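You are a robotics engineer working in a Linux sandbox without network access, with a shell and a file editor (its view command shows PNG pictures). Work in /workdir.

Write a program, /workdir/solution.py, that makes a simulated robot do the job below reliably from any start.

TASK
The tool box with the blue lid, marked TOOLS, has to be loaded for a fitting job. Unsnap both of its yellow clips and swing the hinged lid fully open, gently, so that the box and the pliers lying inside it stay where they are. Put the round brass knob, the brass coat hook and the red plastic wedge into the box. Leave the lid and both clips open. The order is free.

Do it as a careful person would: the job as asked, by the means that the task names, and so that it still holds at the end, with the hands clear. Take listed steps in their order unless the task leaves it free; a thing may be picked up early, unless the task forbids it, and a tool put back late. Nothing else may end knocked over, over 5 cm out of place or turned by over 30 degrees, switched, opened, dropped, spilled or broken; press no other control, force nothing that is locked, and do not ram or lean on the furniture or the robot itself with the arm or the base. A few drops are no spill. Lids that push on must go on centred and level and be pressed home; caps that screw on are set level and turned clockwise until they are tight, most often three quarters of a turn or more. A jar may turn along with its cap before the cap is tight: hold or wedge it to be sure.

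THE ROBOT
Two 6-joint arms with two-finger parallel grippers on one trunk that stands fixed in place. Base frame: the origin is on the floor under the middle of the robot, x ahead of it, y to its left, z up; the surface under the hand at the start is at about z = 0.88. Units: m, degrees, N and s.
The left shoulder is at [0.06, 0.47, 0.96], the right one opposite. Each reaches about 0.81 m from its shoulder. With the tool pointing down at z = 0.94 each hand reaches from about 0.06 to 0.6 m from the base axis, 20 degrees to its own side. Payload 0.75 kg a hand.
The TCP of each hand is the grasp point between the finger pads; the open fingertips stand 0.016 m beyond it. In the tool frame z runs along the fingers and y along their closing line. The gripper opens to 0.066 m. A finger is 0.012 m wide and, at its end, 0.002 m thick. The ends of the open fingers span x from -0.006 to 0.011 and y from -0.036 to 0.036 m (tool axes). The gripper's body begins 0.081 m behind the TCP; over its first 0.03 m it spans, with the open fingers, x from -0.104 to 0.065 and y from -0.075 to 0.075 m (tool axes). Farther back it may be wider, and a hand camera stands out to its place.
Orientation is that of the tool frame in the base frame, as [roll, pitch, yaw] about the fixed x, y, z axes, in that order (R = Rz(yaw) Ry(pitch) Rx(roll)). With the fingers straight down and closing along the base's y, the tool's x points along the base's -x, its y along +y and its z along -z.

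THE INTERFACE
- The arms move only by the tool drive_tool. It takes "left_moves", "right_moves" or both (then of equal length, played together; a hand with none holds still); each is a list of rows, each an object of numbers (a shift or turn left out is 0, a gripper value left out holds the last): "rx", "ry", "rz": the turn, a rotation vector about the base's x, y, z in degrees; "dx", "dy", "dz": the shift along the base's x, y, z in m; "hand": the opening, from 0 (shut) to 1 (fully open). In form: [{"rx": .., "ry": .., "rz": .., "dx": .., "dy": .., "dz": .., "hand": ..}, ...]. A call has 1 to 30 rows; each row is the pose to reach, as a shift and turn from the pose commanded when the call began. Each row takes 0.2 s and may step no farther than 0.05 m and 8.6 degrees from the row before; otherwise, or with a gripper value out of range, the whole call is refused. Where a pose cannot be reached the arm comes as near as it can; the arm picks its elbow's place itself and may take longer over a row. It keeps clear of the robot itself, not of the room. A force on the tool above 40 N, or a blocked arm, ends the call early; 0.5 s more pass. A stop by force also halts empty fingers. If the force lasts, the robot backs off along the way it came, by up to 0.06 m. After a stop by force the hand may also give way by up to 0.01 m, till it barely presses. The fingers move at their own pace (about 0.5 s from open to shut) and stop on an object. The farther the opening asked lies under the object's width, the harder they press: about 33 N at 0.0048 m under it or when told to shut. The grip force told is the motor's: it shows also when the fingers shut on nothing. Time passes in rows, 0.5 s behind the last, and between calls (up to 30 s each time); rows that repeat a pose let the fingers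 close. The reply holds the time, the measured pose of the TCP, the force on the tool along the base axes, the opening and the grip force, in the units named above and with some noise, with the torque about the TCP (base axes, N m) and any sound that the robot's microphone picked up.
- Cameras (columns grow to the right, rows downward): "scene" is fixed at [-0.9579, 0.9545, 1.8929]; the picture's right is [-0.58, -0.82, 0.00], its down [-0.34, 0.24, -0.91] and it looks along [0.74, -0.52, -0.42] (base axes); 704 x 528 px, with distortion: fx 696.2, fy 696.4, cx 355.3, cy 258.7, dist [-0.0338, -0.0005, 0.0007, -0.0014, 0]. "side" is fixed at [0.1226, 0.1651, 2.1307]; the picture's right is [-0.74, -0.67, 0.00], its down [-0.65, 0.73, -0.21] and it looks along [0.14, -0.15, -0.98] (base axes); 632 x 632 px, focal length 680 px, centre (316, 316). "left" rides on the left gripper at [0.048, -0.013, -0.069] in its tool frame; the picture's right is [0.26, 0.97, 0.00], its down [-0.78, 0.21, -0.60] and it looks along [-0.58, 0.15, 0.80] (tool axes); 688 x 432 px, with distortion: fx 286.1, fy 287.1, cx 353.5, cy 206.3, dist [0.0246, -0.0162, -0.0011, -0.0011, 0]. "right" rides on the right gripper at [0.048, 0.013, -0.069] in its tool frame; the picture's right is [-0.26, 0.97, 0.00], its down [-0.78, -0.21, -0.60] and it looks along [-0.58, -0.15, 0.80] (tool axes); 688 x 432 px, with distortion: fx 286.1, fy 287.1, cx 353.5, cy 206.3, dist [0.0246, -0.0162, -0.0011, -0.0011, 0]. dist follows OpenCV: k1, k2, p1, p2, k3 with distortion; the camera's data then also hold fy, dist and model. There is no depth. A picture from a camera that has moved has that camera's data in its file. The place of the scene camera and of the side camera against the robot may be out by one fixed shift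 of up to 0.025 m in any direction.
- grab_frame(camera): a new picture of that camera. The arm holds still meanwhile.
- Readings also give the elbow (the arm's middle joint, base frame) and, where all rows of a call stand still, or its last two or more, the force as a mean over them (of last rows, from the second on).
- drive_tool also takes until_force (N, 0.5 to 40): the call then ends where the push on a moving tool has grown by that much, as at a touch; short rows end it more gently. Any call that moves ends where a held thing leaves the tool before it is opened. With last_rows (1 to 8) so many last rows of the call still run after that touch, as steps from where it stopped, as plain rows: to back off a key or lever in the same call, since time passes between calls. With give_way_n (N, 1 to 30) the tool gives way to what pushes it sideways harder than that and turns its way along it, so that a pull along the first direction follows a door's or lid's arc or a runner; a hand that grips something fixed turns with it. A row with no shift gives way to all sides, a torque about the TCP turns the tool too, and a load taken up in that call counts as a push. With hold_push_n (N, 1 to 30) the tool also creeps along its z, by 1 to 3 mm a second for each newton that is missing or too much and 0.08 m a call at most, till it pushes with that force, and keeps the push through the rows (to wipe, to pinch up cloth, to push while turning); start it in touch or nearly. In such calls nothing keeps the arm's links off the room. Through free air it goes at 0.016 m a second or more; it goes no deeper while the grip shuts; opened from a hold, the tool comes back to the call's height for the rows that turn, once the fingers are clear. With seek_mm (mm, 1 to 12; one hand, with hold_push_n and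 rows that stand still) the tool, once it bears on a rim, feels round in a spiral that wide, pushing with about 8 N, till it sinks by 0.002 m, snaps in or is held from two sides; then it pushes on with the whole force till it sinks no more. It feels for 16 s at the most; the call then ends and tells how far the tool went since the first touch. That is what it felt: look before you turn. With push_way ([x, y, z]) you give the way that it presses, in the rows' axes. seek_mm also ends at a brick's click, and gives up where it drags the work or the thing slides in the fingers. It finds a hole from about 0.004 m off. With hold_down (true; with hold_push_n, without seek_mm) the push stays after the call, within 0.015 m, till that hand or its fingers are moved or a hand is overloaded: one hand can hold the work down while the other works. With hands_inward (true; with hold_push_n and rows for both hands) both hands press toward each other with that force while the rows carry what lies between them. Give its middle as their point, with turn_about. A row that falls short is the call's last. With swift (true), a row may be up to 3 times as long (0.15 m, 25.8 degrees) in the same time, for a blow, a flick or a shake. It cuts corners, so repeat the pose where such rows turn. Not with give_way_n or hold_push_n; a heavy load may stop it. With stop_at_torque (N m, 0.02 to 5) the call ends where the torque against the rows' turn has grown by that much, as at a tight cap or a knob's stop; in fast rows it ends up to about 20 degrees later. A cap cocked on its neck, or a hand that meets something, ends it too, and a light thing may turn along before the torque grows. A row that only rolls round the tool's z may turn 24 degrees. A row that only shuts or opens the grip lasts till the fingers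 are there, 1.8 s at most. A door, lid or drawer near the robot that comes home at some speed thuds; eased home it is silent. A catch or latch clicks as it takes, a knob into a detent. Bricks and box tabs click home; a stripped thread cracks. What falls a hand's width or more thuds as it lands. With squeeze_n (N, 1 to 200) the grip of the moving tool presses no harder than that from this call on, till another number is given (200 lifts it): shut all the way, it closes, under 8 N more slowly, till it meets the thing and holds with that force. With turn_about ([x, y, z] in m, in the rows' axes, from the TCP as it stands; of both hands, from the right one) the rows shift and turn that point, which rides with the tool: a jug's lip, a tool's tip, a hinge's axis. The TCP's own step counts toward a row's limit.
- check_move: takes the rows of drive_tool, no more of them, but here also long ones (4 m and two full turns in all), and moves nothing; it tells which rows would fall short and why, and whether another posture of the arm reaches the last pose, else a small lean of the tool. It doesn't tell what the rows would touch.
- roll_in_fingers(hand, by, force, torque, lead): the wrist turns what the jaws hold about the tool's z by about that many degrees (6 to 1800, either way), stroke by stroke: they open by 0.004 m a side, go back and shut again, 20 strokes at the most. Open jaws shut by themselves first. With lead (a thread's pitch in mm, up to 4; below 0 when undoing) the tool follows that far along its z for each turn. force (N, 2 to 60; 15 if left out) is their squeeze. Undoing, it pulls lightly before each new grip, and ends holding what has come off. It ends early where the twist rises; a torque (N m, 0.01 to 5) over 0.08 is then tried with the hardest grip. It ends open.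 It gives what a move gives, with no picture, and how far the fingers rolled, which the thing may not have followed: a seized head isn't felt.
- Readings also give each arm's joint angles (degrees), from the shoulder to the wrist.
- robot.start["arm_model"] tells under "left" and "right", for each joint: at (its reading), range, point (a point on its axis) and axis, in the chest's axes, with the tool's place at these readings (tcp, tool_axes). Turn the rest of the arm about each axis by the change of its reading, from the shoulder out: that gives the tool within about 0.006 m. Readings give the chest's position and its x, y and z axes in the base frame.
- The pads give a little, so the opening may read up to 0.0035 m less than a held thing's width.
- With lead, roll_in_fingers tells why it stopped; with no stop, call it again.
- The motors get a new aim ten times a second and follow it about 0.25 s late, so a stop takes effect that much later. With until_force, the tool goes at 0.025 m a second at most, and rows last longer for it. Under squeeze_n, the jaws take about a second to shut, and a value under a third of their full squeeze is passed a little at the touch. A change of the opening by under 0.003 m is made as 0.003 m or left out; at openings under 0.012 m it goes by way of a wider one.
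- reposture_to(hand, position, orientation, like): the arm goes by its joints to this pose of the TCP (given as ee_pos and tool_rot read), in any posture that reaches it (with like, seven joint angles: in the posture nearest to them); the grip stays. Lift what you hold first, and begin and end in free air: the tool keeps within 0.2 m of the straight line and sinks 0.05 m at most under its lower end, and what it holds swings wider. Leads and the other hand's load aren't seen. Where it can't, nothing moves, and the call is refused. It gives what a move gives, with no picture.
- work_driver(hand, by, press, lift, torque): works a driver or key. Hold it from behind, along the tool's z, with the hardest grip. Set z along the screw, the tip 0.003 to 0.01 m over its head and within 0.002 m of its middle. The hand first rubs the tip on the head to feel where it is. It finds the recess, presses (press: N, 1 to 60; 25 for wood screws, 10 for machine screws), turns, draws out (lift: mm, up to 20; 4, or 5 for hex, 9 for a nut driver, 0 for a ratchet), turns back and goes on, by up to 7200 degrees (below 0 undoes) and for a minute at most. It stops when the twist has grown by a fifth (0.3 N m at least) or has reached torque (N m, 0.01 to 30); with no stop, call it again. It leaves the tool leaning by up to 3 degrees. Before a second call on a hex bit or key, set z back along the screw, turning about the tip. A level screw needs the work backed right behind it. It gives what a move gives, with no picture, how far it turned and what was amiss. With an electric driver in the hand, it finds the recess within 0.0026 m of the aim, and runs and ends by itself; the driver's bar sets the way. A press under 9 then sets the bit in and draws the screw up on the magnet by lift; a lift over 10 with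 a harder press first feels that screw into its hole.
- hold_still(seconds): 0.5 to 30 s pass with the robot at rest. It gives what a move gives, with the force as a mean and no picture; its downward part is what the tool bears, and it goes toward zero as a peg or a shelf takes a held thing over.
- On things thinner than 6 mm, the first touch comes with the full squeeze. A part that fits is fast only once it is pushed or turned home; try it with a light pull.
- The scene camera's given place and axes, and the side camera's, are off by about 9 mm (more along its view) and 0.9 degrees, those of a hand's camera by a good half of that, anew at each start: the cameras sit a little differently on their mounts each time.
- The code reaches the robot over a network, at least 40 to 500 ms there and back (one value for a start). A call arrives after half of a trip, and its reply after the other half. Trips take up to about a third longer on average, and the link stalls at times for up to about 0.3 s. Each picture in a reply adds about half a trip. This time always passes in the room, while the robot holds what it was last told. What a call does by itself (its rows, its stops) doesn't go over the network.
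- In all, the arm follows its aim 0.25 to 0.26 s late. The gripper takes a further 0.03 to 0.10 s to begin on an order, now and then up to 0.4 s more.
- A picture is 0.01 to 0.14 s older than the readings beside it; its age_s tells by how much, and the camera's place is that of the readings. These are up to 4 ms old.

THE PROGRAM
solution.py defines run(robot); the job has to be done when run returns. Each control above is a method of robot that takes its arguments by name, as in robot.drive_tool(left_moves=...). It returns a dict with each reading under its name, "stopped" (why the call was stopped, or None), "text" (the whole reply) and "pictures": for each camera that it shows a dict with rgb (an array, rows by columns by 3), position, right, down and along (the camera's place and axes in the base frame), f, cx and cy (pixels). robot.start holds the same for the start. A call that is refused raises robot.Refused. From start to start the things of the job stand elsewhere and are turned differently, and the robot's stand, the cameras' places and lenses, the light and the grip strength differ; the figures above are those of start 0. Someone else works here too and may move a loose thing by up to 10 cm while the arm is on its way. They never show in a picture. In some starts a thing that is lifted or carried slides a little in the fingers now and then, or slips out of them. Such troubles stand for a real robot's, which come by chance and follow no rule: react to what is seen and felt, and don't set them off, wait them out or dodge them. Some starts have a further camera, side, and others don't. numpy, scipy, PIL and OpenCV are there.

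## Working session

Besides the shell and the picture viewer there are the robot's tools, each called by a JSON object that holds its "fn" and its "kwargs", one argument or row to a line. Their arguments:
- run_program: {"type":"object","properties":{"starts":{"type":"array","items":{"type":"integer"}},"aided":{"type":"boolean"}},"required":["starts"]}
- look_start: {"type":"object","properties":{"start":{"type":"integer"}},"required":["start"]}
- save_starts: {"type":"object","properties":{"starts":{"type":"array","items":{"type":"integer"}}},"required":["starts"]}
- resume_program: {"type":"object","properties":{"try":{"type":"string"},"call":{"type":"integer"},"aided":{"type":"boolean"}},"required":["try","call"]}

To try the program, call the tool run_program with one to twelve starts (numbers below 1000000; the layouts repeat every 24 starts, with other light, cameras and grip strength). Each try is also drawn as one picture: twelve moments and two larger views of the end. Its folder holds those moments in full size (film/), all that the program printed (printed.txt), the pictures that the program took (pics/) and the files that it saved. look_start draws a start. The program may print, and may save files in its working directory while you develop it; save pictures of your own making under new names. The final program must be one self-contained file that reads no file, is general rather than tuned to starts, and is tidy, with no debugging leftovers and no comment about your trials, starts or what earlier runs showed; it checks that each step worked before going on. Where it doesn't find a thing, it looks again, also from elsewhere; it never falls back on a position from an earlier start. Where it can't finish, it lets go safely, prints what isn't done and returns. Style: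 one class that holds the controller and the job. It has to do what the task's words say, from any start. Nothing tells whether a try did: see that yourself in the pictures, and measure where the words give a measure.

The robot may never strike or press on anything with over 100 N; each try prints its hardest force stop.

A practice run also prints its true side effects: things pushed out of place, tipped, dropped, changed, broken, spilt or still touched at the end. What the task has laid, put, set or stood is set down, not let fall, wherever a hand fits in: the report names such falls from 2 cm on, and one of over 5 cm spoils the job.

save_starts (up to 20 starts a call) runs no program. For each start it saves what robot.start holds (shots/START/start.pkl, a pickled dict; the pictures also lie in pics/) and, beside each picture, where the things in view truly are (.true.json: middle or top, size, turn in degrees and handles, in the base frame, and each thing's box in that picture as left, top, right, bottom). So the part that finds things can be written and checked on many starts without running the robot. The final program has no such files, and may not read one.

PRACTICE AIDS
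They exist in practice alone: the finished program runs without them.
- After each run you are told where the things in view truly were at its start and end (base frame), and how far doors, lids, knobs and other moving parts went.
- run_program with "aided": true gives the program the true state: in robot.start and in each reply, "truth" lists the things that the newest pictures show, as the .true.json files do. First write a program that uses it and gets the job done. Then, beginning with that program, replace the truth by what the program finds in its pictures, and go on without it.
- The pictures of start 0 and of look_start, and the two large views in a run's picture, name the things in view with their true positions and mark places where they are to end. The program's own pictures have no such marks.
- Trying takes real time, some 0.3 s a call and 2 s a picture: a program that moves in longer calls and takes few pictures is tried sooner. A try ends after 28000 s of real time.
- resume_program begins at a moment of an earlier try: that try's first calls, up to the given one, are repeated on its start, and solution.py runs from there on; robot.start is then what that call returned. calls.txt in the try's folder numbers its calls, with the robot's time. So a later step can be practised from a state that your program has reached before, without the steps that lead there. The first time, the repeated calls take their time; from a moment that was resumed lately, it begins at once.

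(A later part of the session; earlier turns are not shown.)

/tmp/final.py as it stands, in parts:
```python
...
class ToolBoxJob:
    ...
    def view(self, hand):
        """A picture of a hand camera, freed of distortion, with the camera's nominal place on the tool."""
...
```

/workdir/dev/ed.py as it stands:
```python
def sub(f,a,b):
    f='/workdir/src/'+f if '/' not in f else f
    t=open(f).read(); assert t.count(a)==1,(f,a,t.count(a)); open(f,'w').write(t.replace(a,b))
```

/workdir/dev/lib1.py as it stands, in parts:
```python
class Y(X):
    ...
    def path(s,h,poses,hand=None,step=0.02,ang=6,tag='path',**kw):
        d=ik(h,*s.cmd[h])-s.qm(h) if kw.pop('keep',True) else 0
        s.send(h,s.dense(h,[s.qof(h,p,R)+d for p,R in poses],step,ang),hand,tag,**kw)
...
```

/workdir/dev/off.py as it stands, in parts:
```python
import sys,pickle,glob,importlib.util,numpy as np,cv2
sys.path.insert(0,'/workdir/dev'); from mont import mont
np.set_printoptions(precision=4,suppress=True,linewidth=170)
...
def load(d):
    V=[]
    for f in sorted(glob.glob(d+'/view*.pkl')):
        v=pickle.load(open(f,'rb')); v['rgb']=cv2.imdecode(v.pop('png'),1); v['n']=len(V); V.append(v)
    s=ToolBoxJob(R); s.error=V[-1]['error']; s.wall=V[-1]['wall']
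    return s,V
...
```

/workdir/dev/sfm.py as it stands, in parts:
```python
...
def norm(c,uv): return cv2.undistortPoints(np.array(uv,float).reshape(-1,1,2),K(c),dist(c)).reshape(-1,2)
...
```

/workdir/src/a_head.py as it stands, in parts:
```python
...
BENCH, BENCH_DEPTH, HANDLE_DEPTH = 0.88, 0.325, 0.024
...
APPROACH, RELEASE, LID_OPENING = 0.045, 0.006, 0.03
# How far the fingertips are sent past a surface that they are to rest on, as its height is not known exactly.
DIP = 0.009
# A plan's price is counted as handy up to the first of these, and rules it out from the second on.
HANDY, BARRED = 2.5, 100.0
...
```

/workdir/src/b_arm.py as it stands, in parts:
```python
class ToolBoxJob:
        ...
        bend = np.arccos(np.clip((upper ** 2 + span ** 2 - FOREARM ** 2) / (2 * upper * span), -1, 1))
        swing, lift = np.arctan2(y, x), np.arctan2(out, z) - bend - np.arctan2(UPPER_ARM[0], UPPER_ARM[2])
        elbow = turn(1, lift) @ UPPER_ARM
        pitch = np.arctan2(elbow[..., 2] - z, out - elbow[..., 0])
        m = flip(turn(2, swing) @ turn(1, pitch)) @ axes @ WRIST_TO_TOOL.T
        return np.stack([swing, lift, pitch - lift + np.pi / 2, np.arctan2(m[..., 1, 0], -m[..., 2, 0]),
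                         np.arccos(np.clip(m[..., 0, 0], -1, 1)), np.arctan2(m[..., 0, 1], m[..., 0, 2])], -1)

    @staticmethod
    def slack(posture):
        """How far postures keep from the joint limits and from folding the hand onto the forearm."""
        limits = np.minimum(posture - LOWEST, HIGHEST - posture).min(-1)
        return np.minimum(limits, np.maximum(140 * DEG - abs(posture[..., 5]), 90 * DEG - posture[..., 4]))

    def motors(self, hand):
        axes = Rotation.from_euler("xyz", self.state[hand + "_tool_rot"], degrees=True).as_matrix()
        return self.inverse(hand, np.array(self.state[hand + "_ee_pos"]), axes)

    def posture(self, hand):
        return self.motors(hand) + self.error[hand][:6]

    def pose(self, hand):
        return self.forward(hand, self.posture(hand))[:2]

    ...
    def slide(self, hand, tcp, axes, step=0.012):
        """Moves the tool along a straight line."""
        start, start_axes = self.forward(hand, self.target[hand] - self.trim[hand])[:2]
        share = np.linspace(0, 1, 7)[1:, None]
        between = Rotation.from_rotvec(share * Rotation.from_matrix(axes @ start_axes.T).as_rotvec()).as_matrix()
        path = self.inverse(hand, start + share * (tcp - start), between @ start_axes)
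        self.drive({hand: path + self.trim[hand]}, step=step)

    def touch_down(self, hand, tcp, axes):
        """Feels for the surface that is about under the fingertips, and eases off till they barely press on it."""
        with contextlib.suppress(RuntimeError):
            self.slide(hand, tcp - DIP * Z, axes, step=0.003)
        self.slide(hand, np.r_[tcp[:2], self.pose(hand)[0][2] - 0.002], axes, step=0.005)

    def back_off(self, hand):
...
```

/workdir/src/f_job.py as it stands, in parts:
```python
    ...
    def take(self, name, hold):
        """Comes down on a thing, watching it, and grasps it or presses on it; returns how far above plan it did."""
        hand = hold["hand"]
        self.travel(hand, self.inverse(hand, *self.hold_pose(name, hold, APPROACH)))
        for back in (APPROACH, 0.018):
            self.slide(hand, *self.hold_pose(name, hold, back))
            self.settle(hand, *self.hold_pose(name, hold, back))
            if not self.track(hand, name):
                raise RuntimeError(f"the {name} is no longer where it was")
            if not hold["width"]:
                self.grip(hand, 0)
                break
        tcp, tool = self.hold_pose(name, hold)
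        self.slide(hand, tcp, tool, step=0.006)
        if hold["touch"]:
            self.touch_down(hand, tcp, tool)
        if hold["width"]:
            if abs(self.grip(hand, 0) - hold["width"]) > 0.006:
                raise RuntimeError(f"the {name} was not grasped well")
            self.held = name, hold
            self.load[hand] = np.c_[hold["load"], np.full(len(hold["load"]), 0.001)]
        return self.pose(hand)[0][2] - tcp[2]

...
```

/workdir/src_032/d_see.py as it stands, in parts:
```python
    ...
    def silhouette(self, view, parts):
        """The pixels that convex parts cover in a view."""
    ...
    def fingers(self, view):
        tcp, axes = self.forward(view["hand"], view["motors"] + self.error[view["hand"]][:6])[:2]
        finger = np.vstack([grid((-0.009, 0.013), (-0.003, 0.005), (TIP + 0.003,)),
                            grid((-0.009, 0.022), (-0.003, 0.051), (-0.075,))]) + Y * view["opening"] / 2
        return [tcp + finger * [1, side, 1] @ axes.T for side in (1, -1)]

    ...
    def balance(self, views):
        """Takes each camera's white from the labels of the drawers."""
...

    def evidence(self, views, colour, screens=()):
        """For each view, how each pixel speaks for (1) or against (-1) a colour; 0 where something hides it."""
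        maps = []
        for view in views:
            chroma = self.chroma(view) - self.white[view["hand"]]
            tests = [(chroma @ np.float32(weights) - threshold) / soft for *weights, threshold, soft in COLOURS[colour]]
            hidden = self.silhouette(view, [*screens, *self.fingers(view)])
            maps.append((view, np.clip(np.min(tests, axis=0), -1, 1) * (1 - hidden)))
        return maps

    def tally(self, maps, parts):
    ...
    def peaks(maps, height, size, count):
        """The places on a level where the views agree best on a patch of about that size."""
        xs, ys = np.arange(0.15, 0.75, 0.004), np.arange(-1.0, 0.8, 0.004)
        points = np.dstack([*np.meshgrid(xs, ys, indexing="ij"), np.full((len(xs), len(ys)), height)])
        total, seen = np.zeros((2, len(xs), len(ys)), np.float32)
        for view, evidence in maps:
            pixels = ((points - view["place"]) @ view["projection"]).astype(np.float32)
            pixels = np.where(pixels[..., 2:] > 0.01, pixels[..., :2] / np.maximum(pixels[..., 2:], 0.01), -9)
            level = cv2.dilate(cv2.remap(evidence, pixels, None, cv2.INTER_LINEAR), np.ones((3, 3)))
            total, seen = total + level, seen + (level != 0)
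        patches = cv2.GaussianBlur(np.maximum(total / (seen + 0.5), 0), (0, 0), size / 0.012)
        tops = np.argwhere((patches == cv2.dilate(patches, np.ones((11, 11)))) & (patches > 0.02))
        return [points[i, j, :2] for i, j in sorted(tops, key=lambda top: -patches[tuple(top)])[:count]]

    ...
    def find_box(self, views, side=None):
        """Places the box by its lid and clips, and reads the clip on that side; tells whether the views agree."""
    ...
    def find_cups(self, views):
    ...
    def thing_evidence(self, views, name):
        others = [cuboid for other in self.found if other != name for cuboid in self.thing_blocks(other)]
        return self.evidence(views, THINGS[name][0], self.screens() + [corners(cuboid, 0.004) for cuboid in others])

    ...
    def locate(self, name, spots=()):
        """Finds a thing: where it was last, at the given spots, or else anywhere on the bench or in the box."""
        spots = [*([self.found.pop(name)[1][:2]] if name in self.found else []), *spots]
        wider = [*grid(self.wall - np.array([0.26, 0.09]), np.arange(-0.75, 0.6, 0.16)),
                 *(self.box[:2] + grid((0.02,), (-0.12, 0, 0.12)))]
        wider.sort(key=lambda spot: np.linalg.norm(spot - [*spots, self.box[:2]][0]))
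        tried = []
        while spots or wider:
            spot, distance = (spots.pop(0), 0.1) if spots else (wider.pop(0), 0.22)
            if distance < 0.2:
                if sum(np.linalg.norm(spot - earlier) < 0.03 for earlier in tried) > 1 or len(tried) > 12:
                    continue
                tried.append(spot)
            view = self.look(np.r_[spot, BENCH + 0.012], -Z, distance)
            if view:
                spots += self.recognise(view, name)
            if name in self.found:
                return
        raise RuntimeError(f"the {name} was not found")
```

View /workdir/m.png

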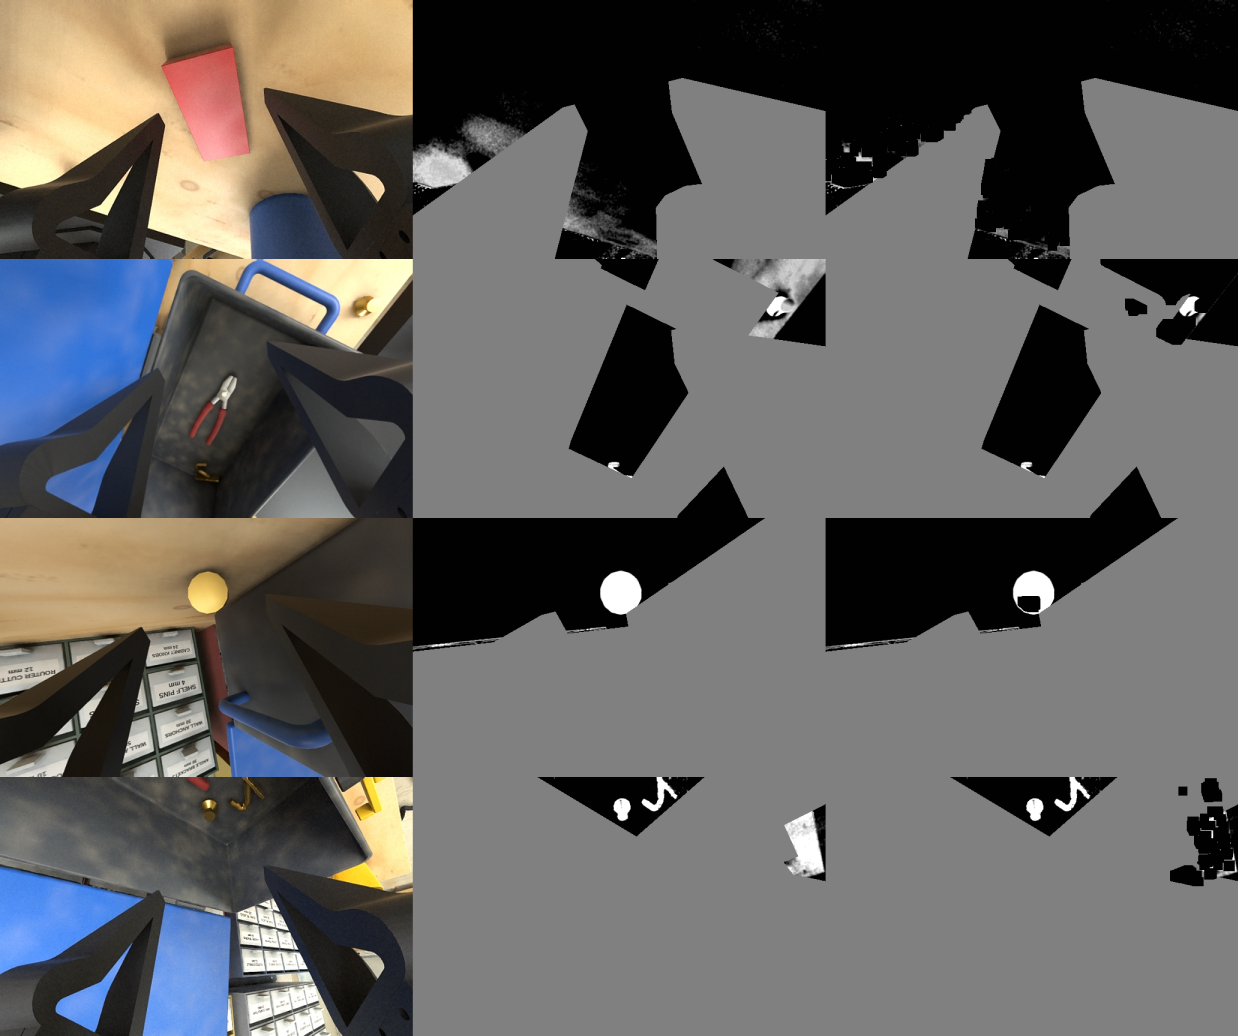

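```bash
cd /workdir; cat > /tmp/e1.py <<'E'
import sys; sys.path.insert(0,'/workdir/dev')
from ed import sub
sub('a_head.py','''# How far the fingertips are sent past a surface that they are to rest on, as its height is not known exactly.
DIP = 0.009
''','''# Upward forces on a sinking tool: from the first on it touches something, from the second on it presses hard.
TOUCH, PRESS = 12.0, 18.0
''')
sub('b_arm.py','''    def touch_down(self, hand, tcp, axes):
        """Feels for the surface that is about under the fingertips, and eases off till they barely press on it."""
        with contextlib.suppress(RuntimeError):
            self.slide(hand, tcp - DIP * Z, axes, step=0.003)
        self.slide(hand, np.r_[tcp[:2], self.pose(hand)[0][2] - 0.002], axes, step=0.005)
''','''    def lower(self, hand, tcp, axes, touch):
        """Sinks to a pose in small steps; with touch, on until the tips rest lightly on what is about that high."""
        for depth in np.arange(-0.003, 0.017, 0.003):
            self.slide(hand, tcp - depth * Z, axes, step=0.006)
            height, push = self.pose(hand)[0][2], self.state[hand + "_force"][2]
            if push > PRESS:
                self.slide(hand, np.r_[tcp[:2], height - 0.002], axes)
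            if push > TOUCH or (not touch and height < tcp[2] + 0.002):
                return
''')
sub('f_job.py','''        self.slide(hand, tcp, tool, step=0.006)
        if hold["touch"]:
            self.touch_down(hand, tcp, tool)
''','''        self.lower(hand, tcp, tool, hold["touch"])
''')
sub('d_see.py','''    def evidence(self, views, colour, screens=()):''','''    @staticmethod
    def glare(view):
        """The wide overexposed patches of a view that has many; in those, wood looks like brass."""
        bright = (view["rgb"][..., :2] > (248, 200)).all(2).astype(np.uint8)
        return cv2.morphologyEx(bright, cv2.MORPH_OPEN, np.ones((15, 15))) & (bright.mean() > 0.03)

    def evidence(self, views, colour, screens=()):''')
sub('d_see.py','''            hidden = self.silhouette(view, [*screens, *self.fingers(view)])
''','''            hidden = self.silhouette(view, [*screens, *self.fingers(view)])
            if colour == "brass":
                hidden |= self.glare(view)
''')
sub('d_see.py','''    @staticmethod
    def peaks(maps, height, size, count):
        """The places on a level where the views agree best on a patch of about that size."""
        xs, ys = np.arange(0.15, 0.75, 0.004), np.arange(-1.0, 0.8, 0.004)
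''','''    def peaks(self, maps, height, size, count):
        """The places on a level over the bench where the views agree best on a patch of about that size."""
        xs, ys = self.wall + np.arange(-BENCH_DEPTH - 0.02, 0.04, 0.004), np.arange(-1.0, 0.8, 0.004)
''')
sub('d_see.py','''        patches = cv2.GaussianBlur(np.maximum(total / (seen + 0.5), 0), (0, 0), size / 0.012)
''','''        votes = np.maximum(total / (seen + 0.5), 0)
        patches = cv2.GaussianBlur(votes, (0, 0), size / 0.012, borderType=cv2.BORDER_CONSTANT)
''')
sub('d_see.py','''        tried = []
''','''        tried, allowed = [], 9
''')
sub('d_see.py','''            if distance < 0.2:
                if sum(np.linalg.norm(spot - earlier) < 0.03 for earlier in tried) > 1 or len(tried) > 12:
                    continue
                tried.append(spot)
''','''            if distance > 0.2:
                allowed += 2
            elif len(tried) < allowed and sum(np.linalg.norm(spot - earlier) < 0.03 for earlier in tried) < 2:
                tried.append(spot)
            else:
                continue
''')
E
python3 /tmp/e1.py; cat src/*.py > /tmp/s.py; python3 -m py_compile /tmp/s.py && awk 'length>120' /tmp/s.py | wc -l
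cat > dev/pk.py <<'E'
from off import *
import multiprocessing as mp
NM={'wedge':'levelling wedge','coat hook':'coat hook','knob':'cabinet knob'}
def one(d):
    s,V=load(d); S=V[:20]; T=V[19]['truth']; s.balance(S); ok=s.find_box(S); s.find_cups(S)
    out='%s wall %.3f box %s %s cups %d'%(d[-12:],s.wall,ok,((s.box[:2]-T['tool box']['centre'][:2])*1000).round(),len(s.cups))
    for n in NM:
        P=s.peaks(s.thing_evidence(S,n),BENCH+.008,.04,3); c=np.array(T[NM[n]]['centre'][:2])
        k=[i for i,p in enumerate(P) if np.linalg.norm(p-c)<.04]; out+=' %s %s/%d edge %.3f'%(n[:4],k[:1],len(P),c[0]-s.wall+BENCH_DEPTH)
    return out
seen={}
for d in sorted(glob.glob('/workdir/runs/0*')):
    if glob.glob(d+'/view025.pkl') and d.split('/')[-1][:3]>='015':
        v=pickle.load(open(d+'/view019.pkl','rb'))
        if 'tool box' in v['truth'] and all(x in v['truth'] for x in NM.values()): seen[int(d.split('start')[1])%24]=d
with mp.Pool(4) as p:
    for o in p.map(one,list(seen.values())): print(o)
E
cd dev; timeout 560 python3 pk.py
```

```text
0
035_start994 wall 0.623 box True [3. 1.] cups 2 wedg [0]/1 edge 0.294 coat [0]/2 edge 0.053 knob [1]/2 edge 0.143
/015_start13 wall 0.575 box True [2. 0.] cups 2 wedg [0]/1 edge 0.234 coat [1]/2 edge 0.041 knob [0]/2 edge 0.147
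/018_start26 wall 0.573 box True [-0. -2.] cups 2 wedg [0]/1 edge 0.266 coat [0]/3 edge 0.152 knob [1]/3 edge 0.183
s/015_start5 wall 0.574 box True [ 1. -3.] cups 2 wedg [0]/1 edge 0.298 coat [0]/2 edge 0.026 knob [1]/2 edge 0.038
/018_start24 wall 0.570 box True [-6.  5.] cups 2 wedg [0]/1 edge 0.103 coat [1]/2 edge 0.135 knob [0]/2 edge 0.143
035_start972 wall 0.572 box True [-6. -2.] cups 2 wedg [0]/1 edge 0.149 coat [0]/3 edge 0.175 knob [1]/3 edge 0.063
/018_start40 wall 0.571 box True [2. 7.] cups 2 wedg [0]/1 edge 0.290 coat [0]/3 edge 0.206 knob [1]/3 edge 0.022
/017_start17 wall 0.574 box True [ 2. -2.] cups 2 wedg [0]/1 edge 0.266 coat [0]/2 edge 0.052 knob [1]/2 edge 0.017
035_start979 wall 0.619 box True [-4.  1.] cups 2 wedg [0]/1 edge 0.193 coat [0]/2 edge 0.157 knob [1]/2 edge 0.056
s/017_start3 wall 0.574 box True [ 0. -1.] cups 2 wedg [0]/1 edge 0.287 coat [0]/2 edge 0.195 knob [1]/2 edge 0.029
s/017_start7 wall 0.578 box True [6. 0.] cups 2 wedg [0]/1 edge 0.118 coat [1]/2 edge 0.050 knob [0]/2 edge 0.187
s/029_start9 wall 0.565 box True [-6.  2.] cups 2 wedg [0]/1 edge 0.211 coat [0]/2 edge 0.165 knob [1]/2 edge 0.095
/018_start30 wall 0.579 box True [ 6. -1.] cups 2 wedg [0]/1 edge 0.196 coat [0]/2 edge 0.073 knob [1]/2 edge 0.096
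035_start971 wall 0.573 box True [-1. -4.] cups 2 wedg [0]/1 edge 0.090 coat [0]/3 edge 0.075 knob [1]/3 edge 0.033
/018_start38 wall 0.572 box True [-2. -3.] cups 2 wedg [0]/1 edge 0.179 coat [0]/3 edge 0.169 knob [1]/3 edge 0.080
/018_start39 wall 0.575 box True [1. 1.] cups 2 wedg [0]/1 edge 0.142 coat [1]/3 edge 0.054 knob [0]/3 edge 0.150
/019_start42 wall 0.575 box True [-2. -2.] cups 2 wedg [0]/1 edge 0.075 coat [0]/2 edge 0.070 knob [1]/2 edge 0.075
/019_start45 wall 0.575 box True [ 2. -2.] cups 2 wedg [0]/1 edge 0.299 coat [1]/3 edge 0.113 knob [0]/3 edge 0.160
/019_start46 wall 0.568 box True [-6.  1.] cups 2 wedg [0]/1 edge 0.287 coat [0]/2 edge 0.128 knob [1]/2 edge 0.135
/019_start47 wall 0.572 box True [-3.  4.] cups 2 wedg [0]/1 edge 0.208 coat [1]/3 edge 0.066 knob [0]/3 edge 0.079
```

```bash
cd /workdir; cat src/*.py dev/rec2.py > solution.py
```

```text
(no output)
```

{"fn": "run_program", "kwargs": {
  "starts": [971,972,979,994],
  "aided": true
}}

```text
start 971: the program ran to its end; ended at 296 s after 162 calls; force stops 0; side effects: none; picture: runs/037_start971/film.png
truly, at the start (base frame, m): tool box left latch middle [0.291, 0.021, 1.006], turned to 0.0 degrees (shut 0.0, open 90.0); tool box right latch middle [0.291, -0.219, 1.006], turned to 0.0 degrees (shut 0.0, open 90.0); tool box lid middle [0.408, -0.099, 1.048], turned to -0.0 degrees (shut 0.0, open 100.0); cabinet knob middle [0.281, -0.378, 0.892], turned -134.0 degrees; tool box middle [0.41, -0.099, 0.96], turned -90.0 degrees; coat hook middle [0.323, 0.25, 0.887], turned 140.0 degrees; levelling wedge middle [0.338, -0.505, 0.887], turned 7.0 degrees; screw cup middle [0.37, 0.461, 0.92], turned -90.0 degrees; parts cup middle [0.37, -0.61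, 0.92], turned -90.0 degrees; large angle bracket middle [0.635, -0.415, 1.102], turned 9.0 degrees; large angle bracket middle [0.633, -0.451, 1.102], turned -172.0 degrees; small wire connector drawer middle [0.667, 0.428, 1.202], slid to 0.0 (shut 0.0, open 0.111); small metric fluted dowel drawer middle [0.667, 0.428, 1.1], slid to 0.0 (shut 0.0, open 0.111); tiny wire connector drawer middle [0.667, 0.524, 1.202], slid to 0.0 (shut 0.0, open 0.111); large angle bracket drawer middle [0.667, -0.432, 1.1], slid to 0.0 (shut 0.0, open 0.111); tiny metric fluted dowel drawer middle [0.667, 0.524, 1.1], slid to 0.0 (shut 0.0, open 0.111)
truly, at the end (base frame, m): tool box left latch middle [0.289, 0.027, 1.0], turned to 90.0 degrees (shut 0.0, open 90.0); tool box right latch middle [0.29, -0.225, 1.0], turned to 90.0 degrees (shut 0.0, open 90.0); tool box lid middle [0.539, -0.099, 1.143], turned to 100.0 degrees (shut 0.0, open 100.0); cabinet knob middle [0.394, 0.031, 0.897], turned -110.0 degrees; tool box middle [0.408, -0.099, 0.96], turned -90.0 degrees; coat hook middle [0.461, 0.03, 0.892], turned 59.0 degrees; levelling wedge middle [0.44, -0.237, 0.892], turned -18.0 degrees; pliers middle [0.401, -0.1, 0.893], turned -90.0 degrees; screw cup middle [0.37, 0.461, 0.92], turned -90.0 degrees; parts cup middle [0.37, -0.61, 0.92], turned -90.0 degrees; large angle bracket middle [0.635, -0.415, 1.102], turned 9.0 degrees; large angle bracket middle [0.633, -0.451, 1.102], turned -172.0 degrees; large angle bracket drawer middle [0.667, -0.432, 1.1], slid to 0.0 (shut 0.0, open 0.111); small metric wire connector drawer middle [0.667, -0.528, 1.1], slid to 0.0 (shut 0.0, open 0.111); large metric shelf pin middle [0.618, -0.425, 0.959], turned 95.0 degrees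; small wire connector drawer middle [0.667, 0.428, 1.202], slid to 0.0 (shut 0.0, open 0.111)
truly, parts that move: tool box left latch turns from 0 (shut) to 90 (open) degrees: 0 at the start, 0 to 90 on the way, 90 at the end; tool box right latch turns from 0 (shut) to 90 (open) degrees: 0 at the start, 0 to 90 on the way, 90 at the end; tool box lid turns from 0 (shut) to 100 (open) degrees: -0 at the start, -0 to 100 on the way, 100 at the end; small wire connector drawer slides from 0 (shut) to 111 (open) mm: 0 at the start, 0 to 0 on the way, 0 at the end; small metric fluted dowel drawer slides from 0 (shut) to 111 (open) mm: 0 at the start, 0 to 0 on the way, 0 at the end; tiny wire connector drawer slides from 0 (shut) to 111 (open) mm: 0 at the start, 0 to 0 on the way, 0 at the end; large angle bracket drawer slides from 0 (shut) to 111 (open) mm: 0 at the start, 0 to 0 on the way, 0 at the end; tiny metric fluted dowel drawer slides from 0 (shut) to 111 (open) mm: 0 at the start, 0 to 0 on the way, 0 at the end
The box is open and loaded.

start 972: the program ran to its end; ended at 314 s after 170 calls; force stops 0; side effects: none; picture: runs/037_start972/film.png
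truly, at the start (base frame, m): tool box left latch middle [0.291, -0.004, 1.006], turned to 0.0 degrees (shut 0.0, open 90.0); tool box right latch middle [0.291, -0.244, 1.006], turned to 0.0 degrees (shut 0.0, open 90.0); tool box lid middle [0.408, -0.124, 1.048], turned to -0.0 degrees (shut 0.0, open 100.0); cabinet knob middle [0.31, -0.404, 0.892], turned -6.0 degrees; tool box middle [0.41, -0.124, 0.96], turned -90.0 degrees; coat hook middle [0.422, 0.301, 0.887], turned 81.0 degrees; levelling wedge middle [0.396, -0.486, 0.887], turned 26.0 degrees; screw cup middle [0.37, 0.436, 0.92], turned -90.0 degrees; parts cup middle [0.37, -0.61, 0.92], turned -90.0 degrees; medium door bumper middle [0.619, 0.316, 1.26], turned -100.0 degrees; small wire connector drawer middle [0.667, 0.428, 1.202], slid to 0.0 (shut 0.0, open 0.111); large angle bracket drawer middle [0.667, -0.432, 1.1], slid to 0.0 (shut 0.0, open 0.111); tiny wire connector drawer middle [0.667, 0.524, 1.202], slid to 0.0 (shut 0.0, open 0.111); small metric fluted dowel drawer middle [0.667, 0.428, 1.1], slid to 0.0 (shut 0.0, open 0.111); small metric wire connector drawer middle [0.667, -0.528, 1.1], slid to 0.0 (shut 0.0, open 0.111); tiny metric fluted dowel drawer middle [0.667, 0.524, 1.1], slid to 0.0 (shut 0.0, open 0.111)
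truly, at the end (base frame, m): tool box left latch middle [0.288, 0.003, 1.0], turned to 90.0 degrees (shut 0.0, open 90.0); tool box right latch middle [0.288, -0.249, 1.0], turned to 90.0 degrees (shut 0.0, open 90.0); tool box lid middle [0.536, -0.124, 1.143], turned to 99.4 degrees (shut 0.0, open 100.0); cabinet knob middle [0.395, 0.011, 0.897], turned 76.0 degrees; tool box middle [0.407, -0.124, 0.96], turned -90.0 degrees; coat hook middle [0.453, -0.005, 0.892], turned 69.0 degrees; levelling wedge middle [0.449, -0.243, 0.892], turned 73.0 degrees; pliers middle [0.399, -0.124, 0.893], turned -90.0 degrees; screw cup middle [0.37, 0.436, 0.92], turned -90.0 degrees; parts cup middle [0.37, -0.61, 0.92], turned -90.0 degrees; large angle bracket drawer middle [0.667, -0.432, 1.1], slid to 0.0 (shut 0.0, open 0.111); small metric wire connector drawer middle [0.667, -0.528, 1.1], slid to 0.0 (shut 0.0, open 0.111); medium door bumper middle [0.619, 0.316, 1.26], turned -100.0 degrees; small wire connector drawer middle [0.667, 0.428, 1.202], slid to 0.0 (shut 0.0, open 0.111); tiny wire connector drawer middle [0.667, 0.524, 1.202], slid to 0.0 (shut 0.0, open 0.111); small metric fluted dowel drawer middle [0.667, 0.428, 1.1], slid to 0.0 (shut 0.0, open 0.111)
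truly, parts that move: tool box left latch turns from 0 (shut) to 90 (open) degrees: 0 at the start, 0 to 90 on the way, 90 at the end; tool box right latch turns from 0 (shut) to 90 (open) degrees: 0 at the start, 0 to 90 on the way, 90 at the end; tool box lid turns from 0 (shut) to 100 (open) degrees: -0 at the start, -0 to 99.4 on the way, 99.4 at the end; small wire connector drawer slides from 0 (shut) to 111 (open) mm: 0 at the start, 0 to 0 on the way, 0 at the end; large angle bracket drawer slides from 0 (shut) to 111 (open) mm: 0 at the start, 0 to 0 on the way, 0 at the end; tiny wire connector drawer slides from 0 (shut) to 111 (open) mm: 0 at the start, 0 to 0 on the way, 0 at the end; small metric fluted dowel drawer slides from 0 (shut) to 111 (open) mm: 0 at the start, 0 to 0 on the way, 0 at the end; small metric wire connector drawer slides from 0 (shut) to 111 (open) mm: 0 at the start, 0 to 0 on the way, 0 at the end
The box is open and loaded.

start 979: the program ran to its end; ended at 509 s after 230 calls; force stops 1, the hardest at 40 N; side effects: none; picture: runs/037_start979/film.png
truly, at the start (base frame, m): tool box left latch middle [0.341, -0.003, 1.006], turned to 0.0 degrees (shut 0.0, open 90.0); tool box right latch middle [0.341, -0.243, 1.006], turned to 0.0 degrees (shut 0.0, open 90.0); tool box lid middle [0.458, -0.123, 1.048], turned to -0.0 degrees (shut 0.0, open 100.0); cabinet knob middle [0.35, -0.401, 0.892], turned -140.0 degrees; tool box middle [0.46, -0.123, 0.96], turned -90.0 degrees; coat hook middle [0.451, 0.165, 0.887], turned -173.0 degrees; levelling wedge middle [0.487, -0.467, 0.887], turned -132.0 degrees; screw cup middle [0.42, 0.437, 0.92], turned -90.0 degrees; parts cup middle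 [0.42, -0.61, 0.92], turned -90.0 degrees; small wire connector drawer middle [0.717, 0.428, 1.202], slid to 0.0 (shut 0.0, open 0.111); small metric fluted dowel drawer middle [0.717, 0.428, 1.1], slid to 0.0 (shut 0.0, open 0.111); tiny wire connector drawer middle [0.717, 0.524, 1.202], slid to 0.0 (shut 0.0, open 0.111); large angle bracket drawer middle [0.717, -0.432, 1.1], slid to 0.0 (shut 0.0, open 0.111); tiny metric fluted dowel drawer middle [0.717, 0.524, 1.1], slid to 0.0 (shut 0.0, open 0.111); small metric wire connector drawer middle [0.717, -0.528, 1.1], slid to 0.0 (shut 0.0, open 0.111); small door bumper drawer middle [0.717, 0.428, 1.268], slid to -0.0 (shut 0.0, open 0.111)
truly, at the end (base frame, m): tool box left latch middle [0.341, 0.0, 1.0], turned to 90.0 degrees (shut 0.0, open 90.0); tool box right latch middle [0.344, -0.252, 1.0], turned to 90.0 degrees (shut 0.0, open 90.0); tool box lid middle [0.592, -0.123, 1.143], turned to 100.0 degrees (shut 0.0, open 100.0); cabinet knob middle [0.49, -0.247, 0.897], turned 71.0 degrees; tool box middle [0.461, -0.125, 0.96], turned -89.0 degrees; coat hook middle [0.458, 0.001, 0.892], turned -94.0 degrees; levelling wedge middle [0.422, -0.246, 0.892], turned 118.0 degrees; pliers middle [0.453, -0.126, 0.893], turned -89.0 degrees; screw cup middle [0.42, 0.437, 0.92], turned -90.0 degrees; parts cup middle [0.42, -0.61, 0.92], turned -90.0 degrees; large angle bracket drawer middle [0.717, -0.432, 1.1], slid to 0.0 (shut 0.0, open 0.111); small wire connector drawer middle [0.717, 0.428, 1.202], slid to 0.0 (shut 0.0, open 0.111); tiny wire connector drawer middle [0.717, 0.524, 1.202], slid to 0.0 (shut 0.0, open 0.111); small metric fluted dowel drawer middle [0.717, 0.428, 1.1], slid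 to 0.0 (shut 0.0, open 0.111); small metric wire connector drawer middle [0.717, -0.528, 1.1], slid to 0.0 (shut 0.0, open 0.111); tiny metric fluted dowel drawer middle [0.717, 0.524, 1.1], slid to 0.0 (shut 0.0, open 0.111)
truly, parts that move: tool box left latch turns from 0 (shut) to 90 (open) degrees: 0 at the start, 0 to 90 on the way, 90 at the end; tool box right latch turns from 0 (shut) to 90 (open) degrees: 0 at the start, 0 to 90 on the way, 90 at the end; tool box lid turns from 0 (shut) to 100 (open) degrees: -0 at the start, -0 to 100 on the way, 100 at the end; small wire connector drawer slides from 0 (shut) to 111 (open) mm: 0 at the start, 0 to 0 on the way, 0 at the end; small metric fluted dowel drawer slides from 0 (shut) to 111 (open) mm: 0 at the start, 0 to 0 on the way, 0 at the end; tiny wire connector drawer slides from 0 (shut) to 111 (open) mm: 0 at the start, 0 to 0 on the way, 0 at the end; large angle bracket drawer slides from 0 (shut) to 111 (open) mm: 0 at the start, 0 to 0 on the way, 0 at the end; tiny metric fluted dowel drawer slides from 0 (shut) to 111 (open) mm: 0 at the start, 0 to 0 on the way, 0 at the end
Trying again, as a move was stopped in row 2 (right hand): the force on the tool passed its limit at 40 N (the readings are from after the stop); the commanded pose is now the measured one.
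The box is open and loaded.

start 994: the program ran to its end; ended at 430 s after 185 calls; force stops 0; side effects: none; picture: runs/037_start994/film.png
truly, at the start (base frame, m): tool box left latch middle [0.386, -0.08, 1.006], turned to 0.0 degrees (shut 0.0, open 90.0); tool box right latch middle [0.386, -0.32, 1.006], turned to 0.0 degrees (shut 0.0, open 90.0); tool box lid middle [0.503, -0.2, 1.048], turned to -0.0 degrees (shut 0.0, open 100.0); cabinet knob middle [0.441, -0.534, 0.892], turned -91.0 degrees; tool box middle [0.505, -0.2, 0.96], turned -90.0 degrees; coat hook middle [0.351, 0.111, 0.887], turned 25.0 degrees; levelling wedge middle [0.592, -0.609, 0.887], turned 78.0 degrees; screw cup middle [0.465, 0.36, 0.92], turned -90.0 degrees; parts cup middle [0.42, -0.76, 0.92], turned -90.0 degrees; large shelf pin middle [0.665, -0.346, 1.324], turned 97.0 degrees; small angle bracket drawer middle [0.717, -0.486, 1.1], slid to 0.0 (shut 0.0, open 0.111); tiny wire connector drawer middle [0.717, 0.374, 1.202], slid to 0.0 (shut 0.0, open 0.111); tiny metric fluted dowel drawer middle [0.717, 0.374, 1.1], slid to 0.0 (shut 0.0, open 0.111); small metric wall anchor drawer middle [0.717, -0.486, 1.034], slid to -0.0 (shut 0.0, open 0.111); large angle bracket drawer middle [0.717, -0.582, 1.1], slid to 0.0 (shut 0.0, open 0.111); large inch fluted dowel drawer middle [0.717, -0.344, 1.202], slid to -0.0 (shut 0.0, open 0.111)
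truly, at the end (base frame, m): tool box left latch middle [0.387, -0.074, 1.0], turned to 90.0 degrees (shut 0.0, open 90.0); tool box right latch middle [0.386, -0.326, 1.0], turned to 90.0 degrees (shut 0.0, open 90.0); tool box lid middle [0.618, -0.2, 1.146], turned to 90.2 degrees (shut 0.0, open 100.0); cabinet knob middle [0.556, -0.243, 0.897], turned -95.0 degrees; tool box middle [0.505, -0.2, 0.96], turned -90.0 degrees; coat hook middle [0.504, -0.062, 0.892], turned 90.0 degrees; levelling wedge middle [0.542, -0.324, 0.892], turned 62.0 degrees; screw cup middle [0.465, 0.36, 0.92], turned -90.0 degrees; parts cup middle [0.42, -0.76, 0.92], turned -90.0 degrees; small angle bracket drawer middle [0.717, -0.486, 1.1], slid to 0.0 (shut 0.0, open 0.111); large shelf pin middle [0.665, -0.346, 1.324], turned 97.0 degrees; small metric wall anchor drawer middle [0.717, -0.486, 1.034], slid to -0.0 (shut 0.0, open 0.111); large angle bracket drawer middle [0.717, -0.582, 1.1], slid to 0.0 (shut 0.0, open 0.111); tiny wire connector drawer middle [0.717, 0.374, 1.202], slid to 0.0 (shut 0.0, open 0.111); tiny metric fluted dowel drawer middle [0.717, 0.374, 1.1], slid to 0.0 (shut 0.0, open 0.111); large inch fluted dowel drawer middle [0.717, -0.344, 1.202], slid to -0.0 (shut 0.0, open 0.111)
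truly, parts that move: tool box left latch turns from 0 (shut) to 90 (open) degrees: 0 at the start, 0 to 90 on the way, 90 at the end; tool box right latch turns from 0 (shut) to 90 (open) degrees: 0 at the start, 0 to 90 on the way, 90 at the end; tool box lid turns from 0 (shut) to 100 (open) degrees: -0 at the start, -0 to 90.2 on the way, 90.2 at the end; small angle bracket drawer slides from 0 (shut) to 111 (open) mm: 0 at the start, 0 to 0 on the way, 0 at the end; tiny wire connector drawer slides from 0 (shut) to 111 (open) mm: 0 at the start, 0 to 0 on the way, 0 at the end; tiny metric fluted dowel drawer slides from 0 (shut) to 111 (open) mm: 0 at the start, 0 to 0 on the way, 0 at the end; small metric wall anchor drawer slides from 0 (shut) to 111 (open) mm: -0 at the start, -0 to -0 on the way, -0 at the end; large angle bracket drawer slides from 0 (shut) to 111 (open) mm: 0 at the start, 0 to 0 on the way, 0 at the end
The box is open and loaded.
```

```bash
cd /workdir; cat src/*.py > solution.py; for s in 971 972 979 994; do echo == $s; grep -E " mv . take| take \[|stopped in" runs/037_start$s/log.txt | sed -E 's/ +/ /g; s/ box \[.*//; s/\[.stops so far.*//' | awk '{print}' | cut -c1-135 | awk '/take \[./ && !/ mv /{for(i=(n>5?n-5:0);i<n;i++)print b[i]; print; n=0; next}{b[n++]=$0}'; done
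```

```text
== 971
 171.7 mv l take [0.331 0.2386 0.9145] err [-0.2 -1.5 0.1] F [2.0, -2.3, 6.0] w 0.0659 q [-40, 3, 116, 0, 56, 0] 
 172.5 mv l take [0.3323 0.2404 0.9137] err [ 1.1 0.3 -0.7] F [-1.0, -0.6, 4.8] w 0.0659 q [-40, 3, 116, 0, 56, 0] 
 173.8 mv l take [0.3344 0.2392 0.8997] err [2.1 0.1 0.2] F [2.2, -1.8, 6.9] w 0.0659 q [-40, 5, 117, 0, 54, 0] 
 174.6 mv l take [0.3342 0.2394 0.8968] err [1.8 0.3 0.3] F [2.0, -2.0, 12.6] w 0.0659 q [-40, 5, 117, 0, 53, 0] 
 176.1 mv l take [0.3338 0.239 0.8967] err [ 1.4 -0.1 0.2] F [-2.9, 0.4, 8.6] w 0.0456 q [-40, 5, 117, 0, 53, 0] 
 176.1 take ['coat hook']
 222.9 mv r take [ 0.3071 -0.5095 0.914 ] err [ 1.3 -0.1 1. ] F [5.8, 1.5, -9.9] w 0.0659 q [-19, -29, 153, 25, 31, -43] 
 223.7 mv r take [ 0.3063 -0.5101 0.9137] err [ 0.5 -0.7 0.8] F [7.6, -3.4, -3.0] w 0.0659 q [-19, -30, 153, 24, 31, -42] 
 225.3 mv r take [ 0.3132 -0.5076 0.9014] err [-1.6 0.9 1.1] F [-1.0, -2.1, 9.2] w 0.0659 q [-18, -26, 153, 26, 28, -44] 
 226.1 mv r take [ 0.3143 -0.5072 0.8996] err [-0.6 1.2 2.3] F [-5.7, -1.9, 16.4] w 0.0656 q [-17, -25, 153, 26, 27, -44] 
 227.6 mv r take [ 0.3146 -0.5072 0.8996] err [-0.2 1.2 2.2] F [-3.8, 0.7, 9.2] w 0.041 q [-17, -25, 153, 26, 26, -44] 
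 227.6 take ['wedge']
 268.2 mv r take [ 0.2771 -0.3858 0.9284] err [ 0.5 -0.6 2. ] F [0.1, -1.2, 8.0] w 0.0659 q [8, -19, 137, 17, 61, 87] 
 269.0 mv r take [ 0.2765 -0.3848 0.9268] err [-0.1 0.4 0.4] F [0.7, -0.6, 7.9] w 0.0659 q [9, -19, 138, 17, 61, 87] 
 270.4 mv r take [ 0.2763 -0.3816 0.9121] err [-0.5 -1. 0.1] F [0.9, -0.8, 8.2] w 0.0659 q [10, -17, 139, 18, 57, 87] 
 271.2 mv r take [ 0.2759 -0.3808 0.9087] err [-0.8 -0.2 -0.3] F [0.3, -0.6, 8.1] w 0.0659 q [10, -17, 140, 18, 57, 87] 
 272.4 mv r take [ 0.2756 -0.3803 0.9082] err [-1.1 0.3 -0.8] F [1.0, -1.1, 7.1] w 0.0151 q [10, -17, 140, 18, 56, 87] 
 272.4 take ['knob']
== 972
 182.1 mv l take [0.4196 0.2884 0.8992] err [ 0.8 -0.7 -0.2] F [2.7, -3.0, 7.2] w 0.0658 q [-29, 16, 101, 5, 65, 67] 
 183.0 mv l take [0.4201 0.2892 0.8968] err [1.3 0.1 0.4] F [1.7, -1.6, 7.3] w 0.0658 q [-29, 16, 101, 5, 65, 67] 
 183.8 mv l take [0.4201 0.2893 0.8932] err [ 1.2 0.2 -0.2] F [3.2, -0.6, 7.1] w 0.0658 q [-29, 16, 101, 5, 64, 67] 
 184.7 mv l take [0.4203 0.2894 0.8923] err [1.4 0.3 1.9] F [5.6, -3.7, 14.5] w 0.0658 q [-29, 17, 101, 5, 64, 67] 
 186.3 mv l take [0.4167 0.2893 0.892 ] err [-2.2 0.2 1.6] F [-4.5, 0.8, 12.6] w 0.0459 q [-29, 16, 102, 5, 64, 67] 
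 186.3 take ['coat hook']
 236.1 mv r take [ 0.3772 -0.4949 0.8926] err [-1.9 -1.5 1.3] F [2.3, 0.1, 7.9] w 0.0655 q [-1, 7, 116, -5, 66, -25] 
 236.9 mv r take [ 0.3779 -0.4946 0.8901] err [-1.2 -1.2 1.8] F [3.7, -0.1, 11.7] w 0.0655 q [-1, 7, 116, -5, 66, -25] 
 237.8 mv r take [ 0.3783 -0.4947 0.8899] err [-0.8 -1.3 4.6] F [4.0, -1.2, 19.1] w 0.0655 q [-1, 7, 116, -5, 66, -25] 
 238.9 mv r take [ 0.3782 -0.4947 0.8902] err [-0.9 -1.3 2.3] F [-0.6, 1.3, 1.9] w 0.0658 q [-1, 7, 116, -5, 66, -25] 
 240.4 mv r take [ 0.3783 -0.4945 0.8902] err [-0.7 -1.1 2.4] F [1.0, 0.3, 0.1] w 0.0412 q [-2, 7, 116, -5, 66, -25] 
 240.4 take ['wedge']
 286.8 mv r take [ 0.2866 -0.416 0.9511] err [ 0.2 0.5 -0.3] F [3.1, 1.0, 4.7] w 0.0661 q [5, -32, 143, 12, 52, 146] 
 288.4 mv r take [ 0.2961 -0.4115 0.9261] err [0.4 0.7 0.1] F [-1.5, -1.2, 7.4] w 0.0661 q [7, -27, 145, 12, 45, 146] 
 289.9 mv r take [ 0.3007 -0.4089 0.9136] err [-0.1 -0.2 1.5] F [0.1, -1.3, 8.9] w 0.0661 q [7, -25, 146, 13, 41, 146] 
 290.7 mv r take [ 0.3 -0.4083 0.9098] err [-0.8 0.5 0.8] F [1.4, -1.4, 8.3] w 0.0661 q [7, -24, 147, 14, 40, 145] 
 292.0 mv r take [ 0.2996 -0.4082 0.9088] err [-1.2 0.5 -0.3] F [-3.2, -0.8, 6.2] w 0.0162 q [8, -24, 147, 14, 40, 145] 
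 292.0 take ['knob']
== 979
 201.4 mv l take [0.4531 0.1747 0.9123] err [-1.7 -2.5 8.7] F [2.6, 0.7, 5.7] w 0.0 q [-24, 22, 96, -41, 54, 91] 
 202.3 mv l take [0.4523 0.175 0.9087] err [-2.5 -2.2 8.1] F [3.1, 0.2, 6.1] w 0.0 q [-24, 22, 96, -41, 53, 91] 
 203.2 mv l take [0.4525 0.1751 0.9067] err [-2.3 -2.1 9.1] F [2.9, -0.6, 8.9] w 0.0 q [-24, 22, 96, -42, 53, 92] 
 204.1 mv l take [0.453 0.1746 0.9066] err [-1.8 -2.6 12. ] F [-0.8, 1.2, 10.6] w 0.0 q [-24, 22, 97, -42, 53, 92] 
 204.9 mv l take [0.4539 0.1739 0.9065] err [-0.9 -3.2 15. ] F [0.8, 1.4, 13.3] w 0.0 q [-24, 23, 97, -42, 53, 92] 
 204.9 take ['coat hook']
 259.3 mv r take [0.3395 0.1255 0.9012] err [ 0.4 0. 12.3] F [-4.6, -19.5, 1.6] w 0.0655 q [78, 61, 34, -50, 72, 81] 
 260.2 mv r take [0.3397 0.1259 0.8984] err [ 0.7 0.5 12.5] F [1.6, 12.6, 3.8] w 0.0655 q [78, 61, 34, -50, 71, 82] 
 261.1 mv r take [0.3399 0.1261 0.8982] err [ 0.8 0.7 15.3] F [-1.7, -2.8, 5.1] w 0.0655 q [78, 61, 34, -50, 71, 82] 
 262.0 mv r take [0.3396 0.1268 0.8979] err [ 0.5 1.3 18. ] F [-1.9, 4.4, 8.2] w 0.0661 q [78, 61, 35, -50, 71, 82] 
 263.6 mv r take [0.3415 0.1274 0.8975] err [ 2.5 1.9 17.7] F [-7.3, -31.1, 3.4] w 0.0459 q [78, 61, 34, -51, 71, 82] 
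 263.6 take ['coat hook']
 351.2 mv r take [0.3326 0.1288 0.8978] err [-0.9 1.3 5.9] F [-7.9, -32.9, 1.4] w 0.0655 q [78, 64, 29, -50, 75, 81] 
 352.1 mv r take [0.3326 0.129 0.8978] err [-0.9 1.4 8.9] F [-7.1, -22.9, 4.7] w 0.0657 q [78, 63, 29, -50, 75, 81] 
 353.0 mv r take [0.3327 0.129 0.8978] err [-0.8 1.5 11.9] F [-3.2, -6.9, 7.2] w 0.0659 q [78, 64, 29, -50, 75, 81] 
 353.9 mv r take [0.3324 0.1294 0.8974] err [-1.1 1.9 14.5] F [-0.3, 24.5, 13.5] w 0.0661 q [79, 64, 29, -51, 75, 81] 
 355.5 mv r take [0.3348 0.1303 0.8976] err [ 1.3 2.8 14.7] F [1.9, 26.7, 11.7] w 0.0457 q [78, 64, 30, -51, 74, 82] 
 355.5 take ['coat hook']
 416.5 mv r take [ 0.4918 -0.4599 0.9001] err [ 0.5 -1.8 0.2] F [3.8, 0.1, 6.8] w 0.0661 q [-1, 18, 98, 5, 61, 130] 
 417.4 mv r take [ 0.4917 -0.4596 0.897 ] err [ 0.4 -1.5 0. ] F [4.8, 0.5, 7.4] w 0.0661 q [-1, 18, 98, 5, 61, 130] 
 418.3 mv r take [ 0.492 -0.4596 0.8953] err [ 0.7 -1.5 1.3] F [2.6, -0.5, 10.8] w 0.0661 q [-1, 18, 98, 5, 60, 130] 
 419.2 mv r take [ 0.4921 -0.4596 0.8952] err [ 0.8 -1.5 4.2] F [2.4, -0.6, 14.9] w 0.0661 q [-1, 18, 98, 5, 60, 130] 
 420.8 mv r take [ 0.4915 -0.4588 0.8951] err [ 0.3 -0.7 4.1] F [-1.0, 1.0, 13.8] w 0.0409 q [0, 18, 98, 5, 60, 130] 
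 420.8 take ['wedge']
 477.9 mv r take [ 0.3467 -0.4036 0.9293] err [-0.5 2.3 2.9] F [1.8, -0.7, 8.0] w 0.0659 q [3, -7, 126, 17, 62, 85] 
 478.7 mv r take [ 0.3473 -0.406 0.9258] err [ 0.1 -0.2 -0.6] F [2.0, 0.1, 6.8] w 0.0659 q [3, -7, 126, 17, 61, 84] 
 480.3 mv r take [ 0.3483 -0.4027 0.9124] err [ 0.7 -1.1 0.3] F [3.1, -2.5, 8.3] w 0.0659 q [3, -5, 127, 18, 58, 84] 
 481.2 mv r take [ 0.3481 -0.4025 0.9088] err [ 0.5 -0.9 -0.2] F [2.2, 0.2, 7.4] w 0.0659 q [3, -5, 127, 18, 58, 84] 
 482.5 mv r take [ 0.3478 -0.4025 0.9081] err [ 0.2 -0.9 -0.9] F [0.3, -0.2, 6.0] w 0.0149 q [3, -5, 127, 18, 58, 84] 
 482.5 take ['knob']
== 994
 230.2 mv r take [0.3397 0.1046 0.8954] err [0. 0.4 1.8] F [-2.8, -1.8, 7.1] w 0.0657 q [72, 47, 54, -30, 57, -122] 
 231.4 mv r take [0.3399 0.105 0.8955] err [0.3 0.9 4.9] F [-0.7, 6.5, 9.1] w 0.0657 q [72, 48, 54, -30, 57, -121] 
 232.5 mv r take [0.34 0.1054 0.895 ] err [0.3 1.3 7.5] F [-0.4, 5.9, 10.6] w 0.0659 q [72, 48, 54, -31, 57, -121] 
 233.6 mv r take [0.3401 0.1056 0.895 ] err [ 0.4 1.5 10.5] F [-1.8, 6.1, 13.3] w 0.0659 q [72, 48, 54, -31, 57, -120] 
 235.3 mv r take [0.342 0.1056 0.895 ] err [ 2.4 1.4 10.5] F [0.1, 6.5, 12.9] w 0.0458 q [72, 48, 54, -31, 56, -121] 
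 235.3 take ['coat hook']
 293.6 mv r take [ 0.5596 -0.6217 0.9457] err [ 0.3 -0.1 -0.2] F [-2.4, 0.1, 0.6] w 0.0 q [-20, 17, 94, 14, 41, 155] 
 296.0 mv r take [ 0.5785 -0.6194 0.9099] err [-1. 1.1 0. ] F [-16.5, 3.9, 1.6] w 0.0 q [-19, 23, 93, 14, 36, 155] 
 297.2 mv r take [ 0.581 -0.6194 0.9097] err [1.5 1.1 2.9] F [3.6, -2.8, 7.8] w 0.0 q [-19, 23, 92, 14, 36, 155] 
 298.3 mv r take [ 0.5812 -0.6195 0.9093] err [1.7 1. 5.5] F [0.5, -1.1, 10.4] w 0.0 q [-19, 23, 92, 14, 35, 155] 
 299.3 mv r take [ 0.5819 -0.6197 0.9092] err [2.3 0.8 8.4] F [4.5, -2.5, 12.8] w 0.0 q [-19, 23, 93, 14, 35, 155] 
 299.3 take ['wedge']
 346.9 mv r take [ 0.5245 -0.5876 0.9144] err [ 1.1 0.4 -0.5] F [10.2, -2.0, 1.7] w 0.0657 q [-12, 27, 79, -5, 74, -87] 
 349.0 mv r take [ 0.5223 -0.5885 0.9005] err [-0.7 1.1 0.5] F [-1.0, 2.2, 5.2] w 0.0657 q [-12, 28, 81, -5, 72, -87] 
 350.0 mv r take [ 0.5225 -0.5886 0.9004] err [-0.5 1. 3.4] F [2.7, 0.3, 9.5] w 0.0654 q [-12, 28, 81, -5, 71, -87] 
 351.1 mv r take [ 0.523 -0.5888 0.8999] err [0. 0.8 5.9] F [8.7, -0.6, 16.4] w 0.0646 q [-12, 28, 81, -5, 71, -87] 
 352.8 mv r take [ 0.5234 -0.589 0.8999] err [0.4 0.6 5.9] F [12.6, -1.9, 18.1] w 0.041 q [-12, 28, 81, -5, 71, -87] 
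 352.8 take ['wedge']
 402.4 mv r take [ 0.4407 -0.5399 0.9264] err [ 1.9 -0.3 1.1] F [-13.2, 5.8, -2.1] w 0.0659 q [-23, 9, 108, 28, 64, -101] 
 403.4 mv r take [ 0.4407 -0.5396 0.9267] err [1.8 0. 1.3] F [2.6, 0.3, 3.1] w 0.0659 q [-23, 9, 108, 28, 64, -100] 
 405.3 mv r take [ 0.4421 -0.5327 0.9126] err [-0.1 0. 0.5] F [2.0, -2.3, 6.7] w 0.0659 q [-22, 11, 110, 29, 62, -100] 
 406.3 mv r take [ 0.4416 -0.5323 0.9097] err [-0.5 0.5 0.7] F [2.5, -2.0, 7.5] w 0.0659 q [-22, 11, 110, 29, 61, -101] 
 407.7 mv r take [ 0.4429 -0.5294 0.9118] err [0.8 3.3 2.8] F [-1.1, 1.3, 10.0] w 0.0144 q [-22, 11, 110, 30, 61, -102] 
 407.7 take ['knob']
```

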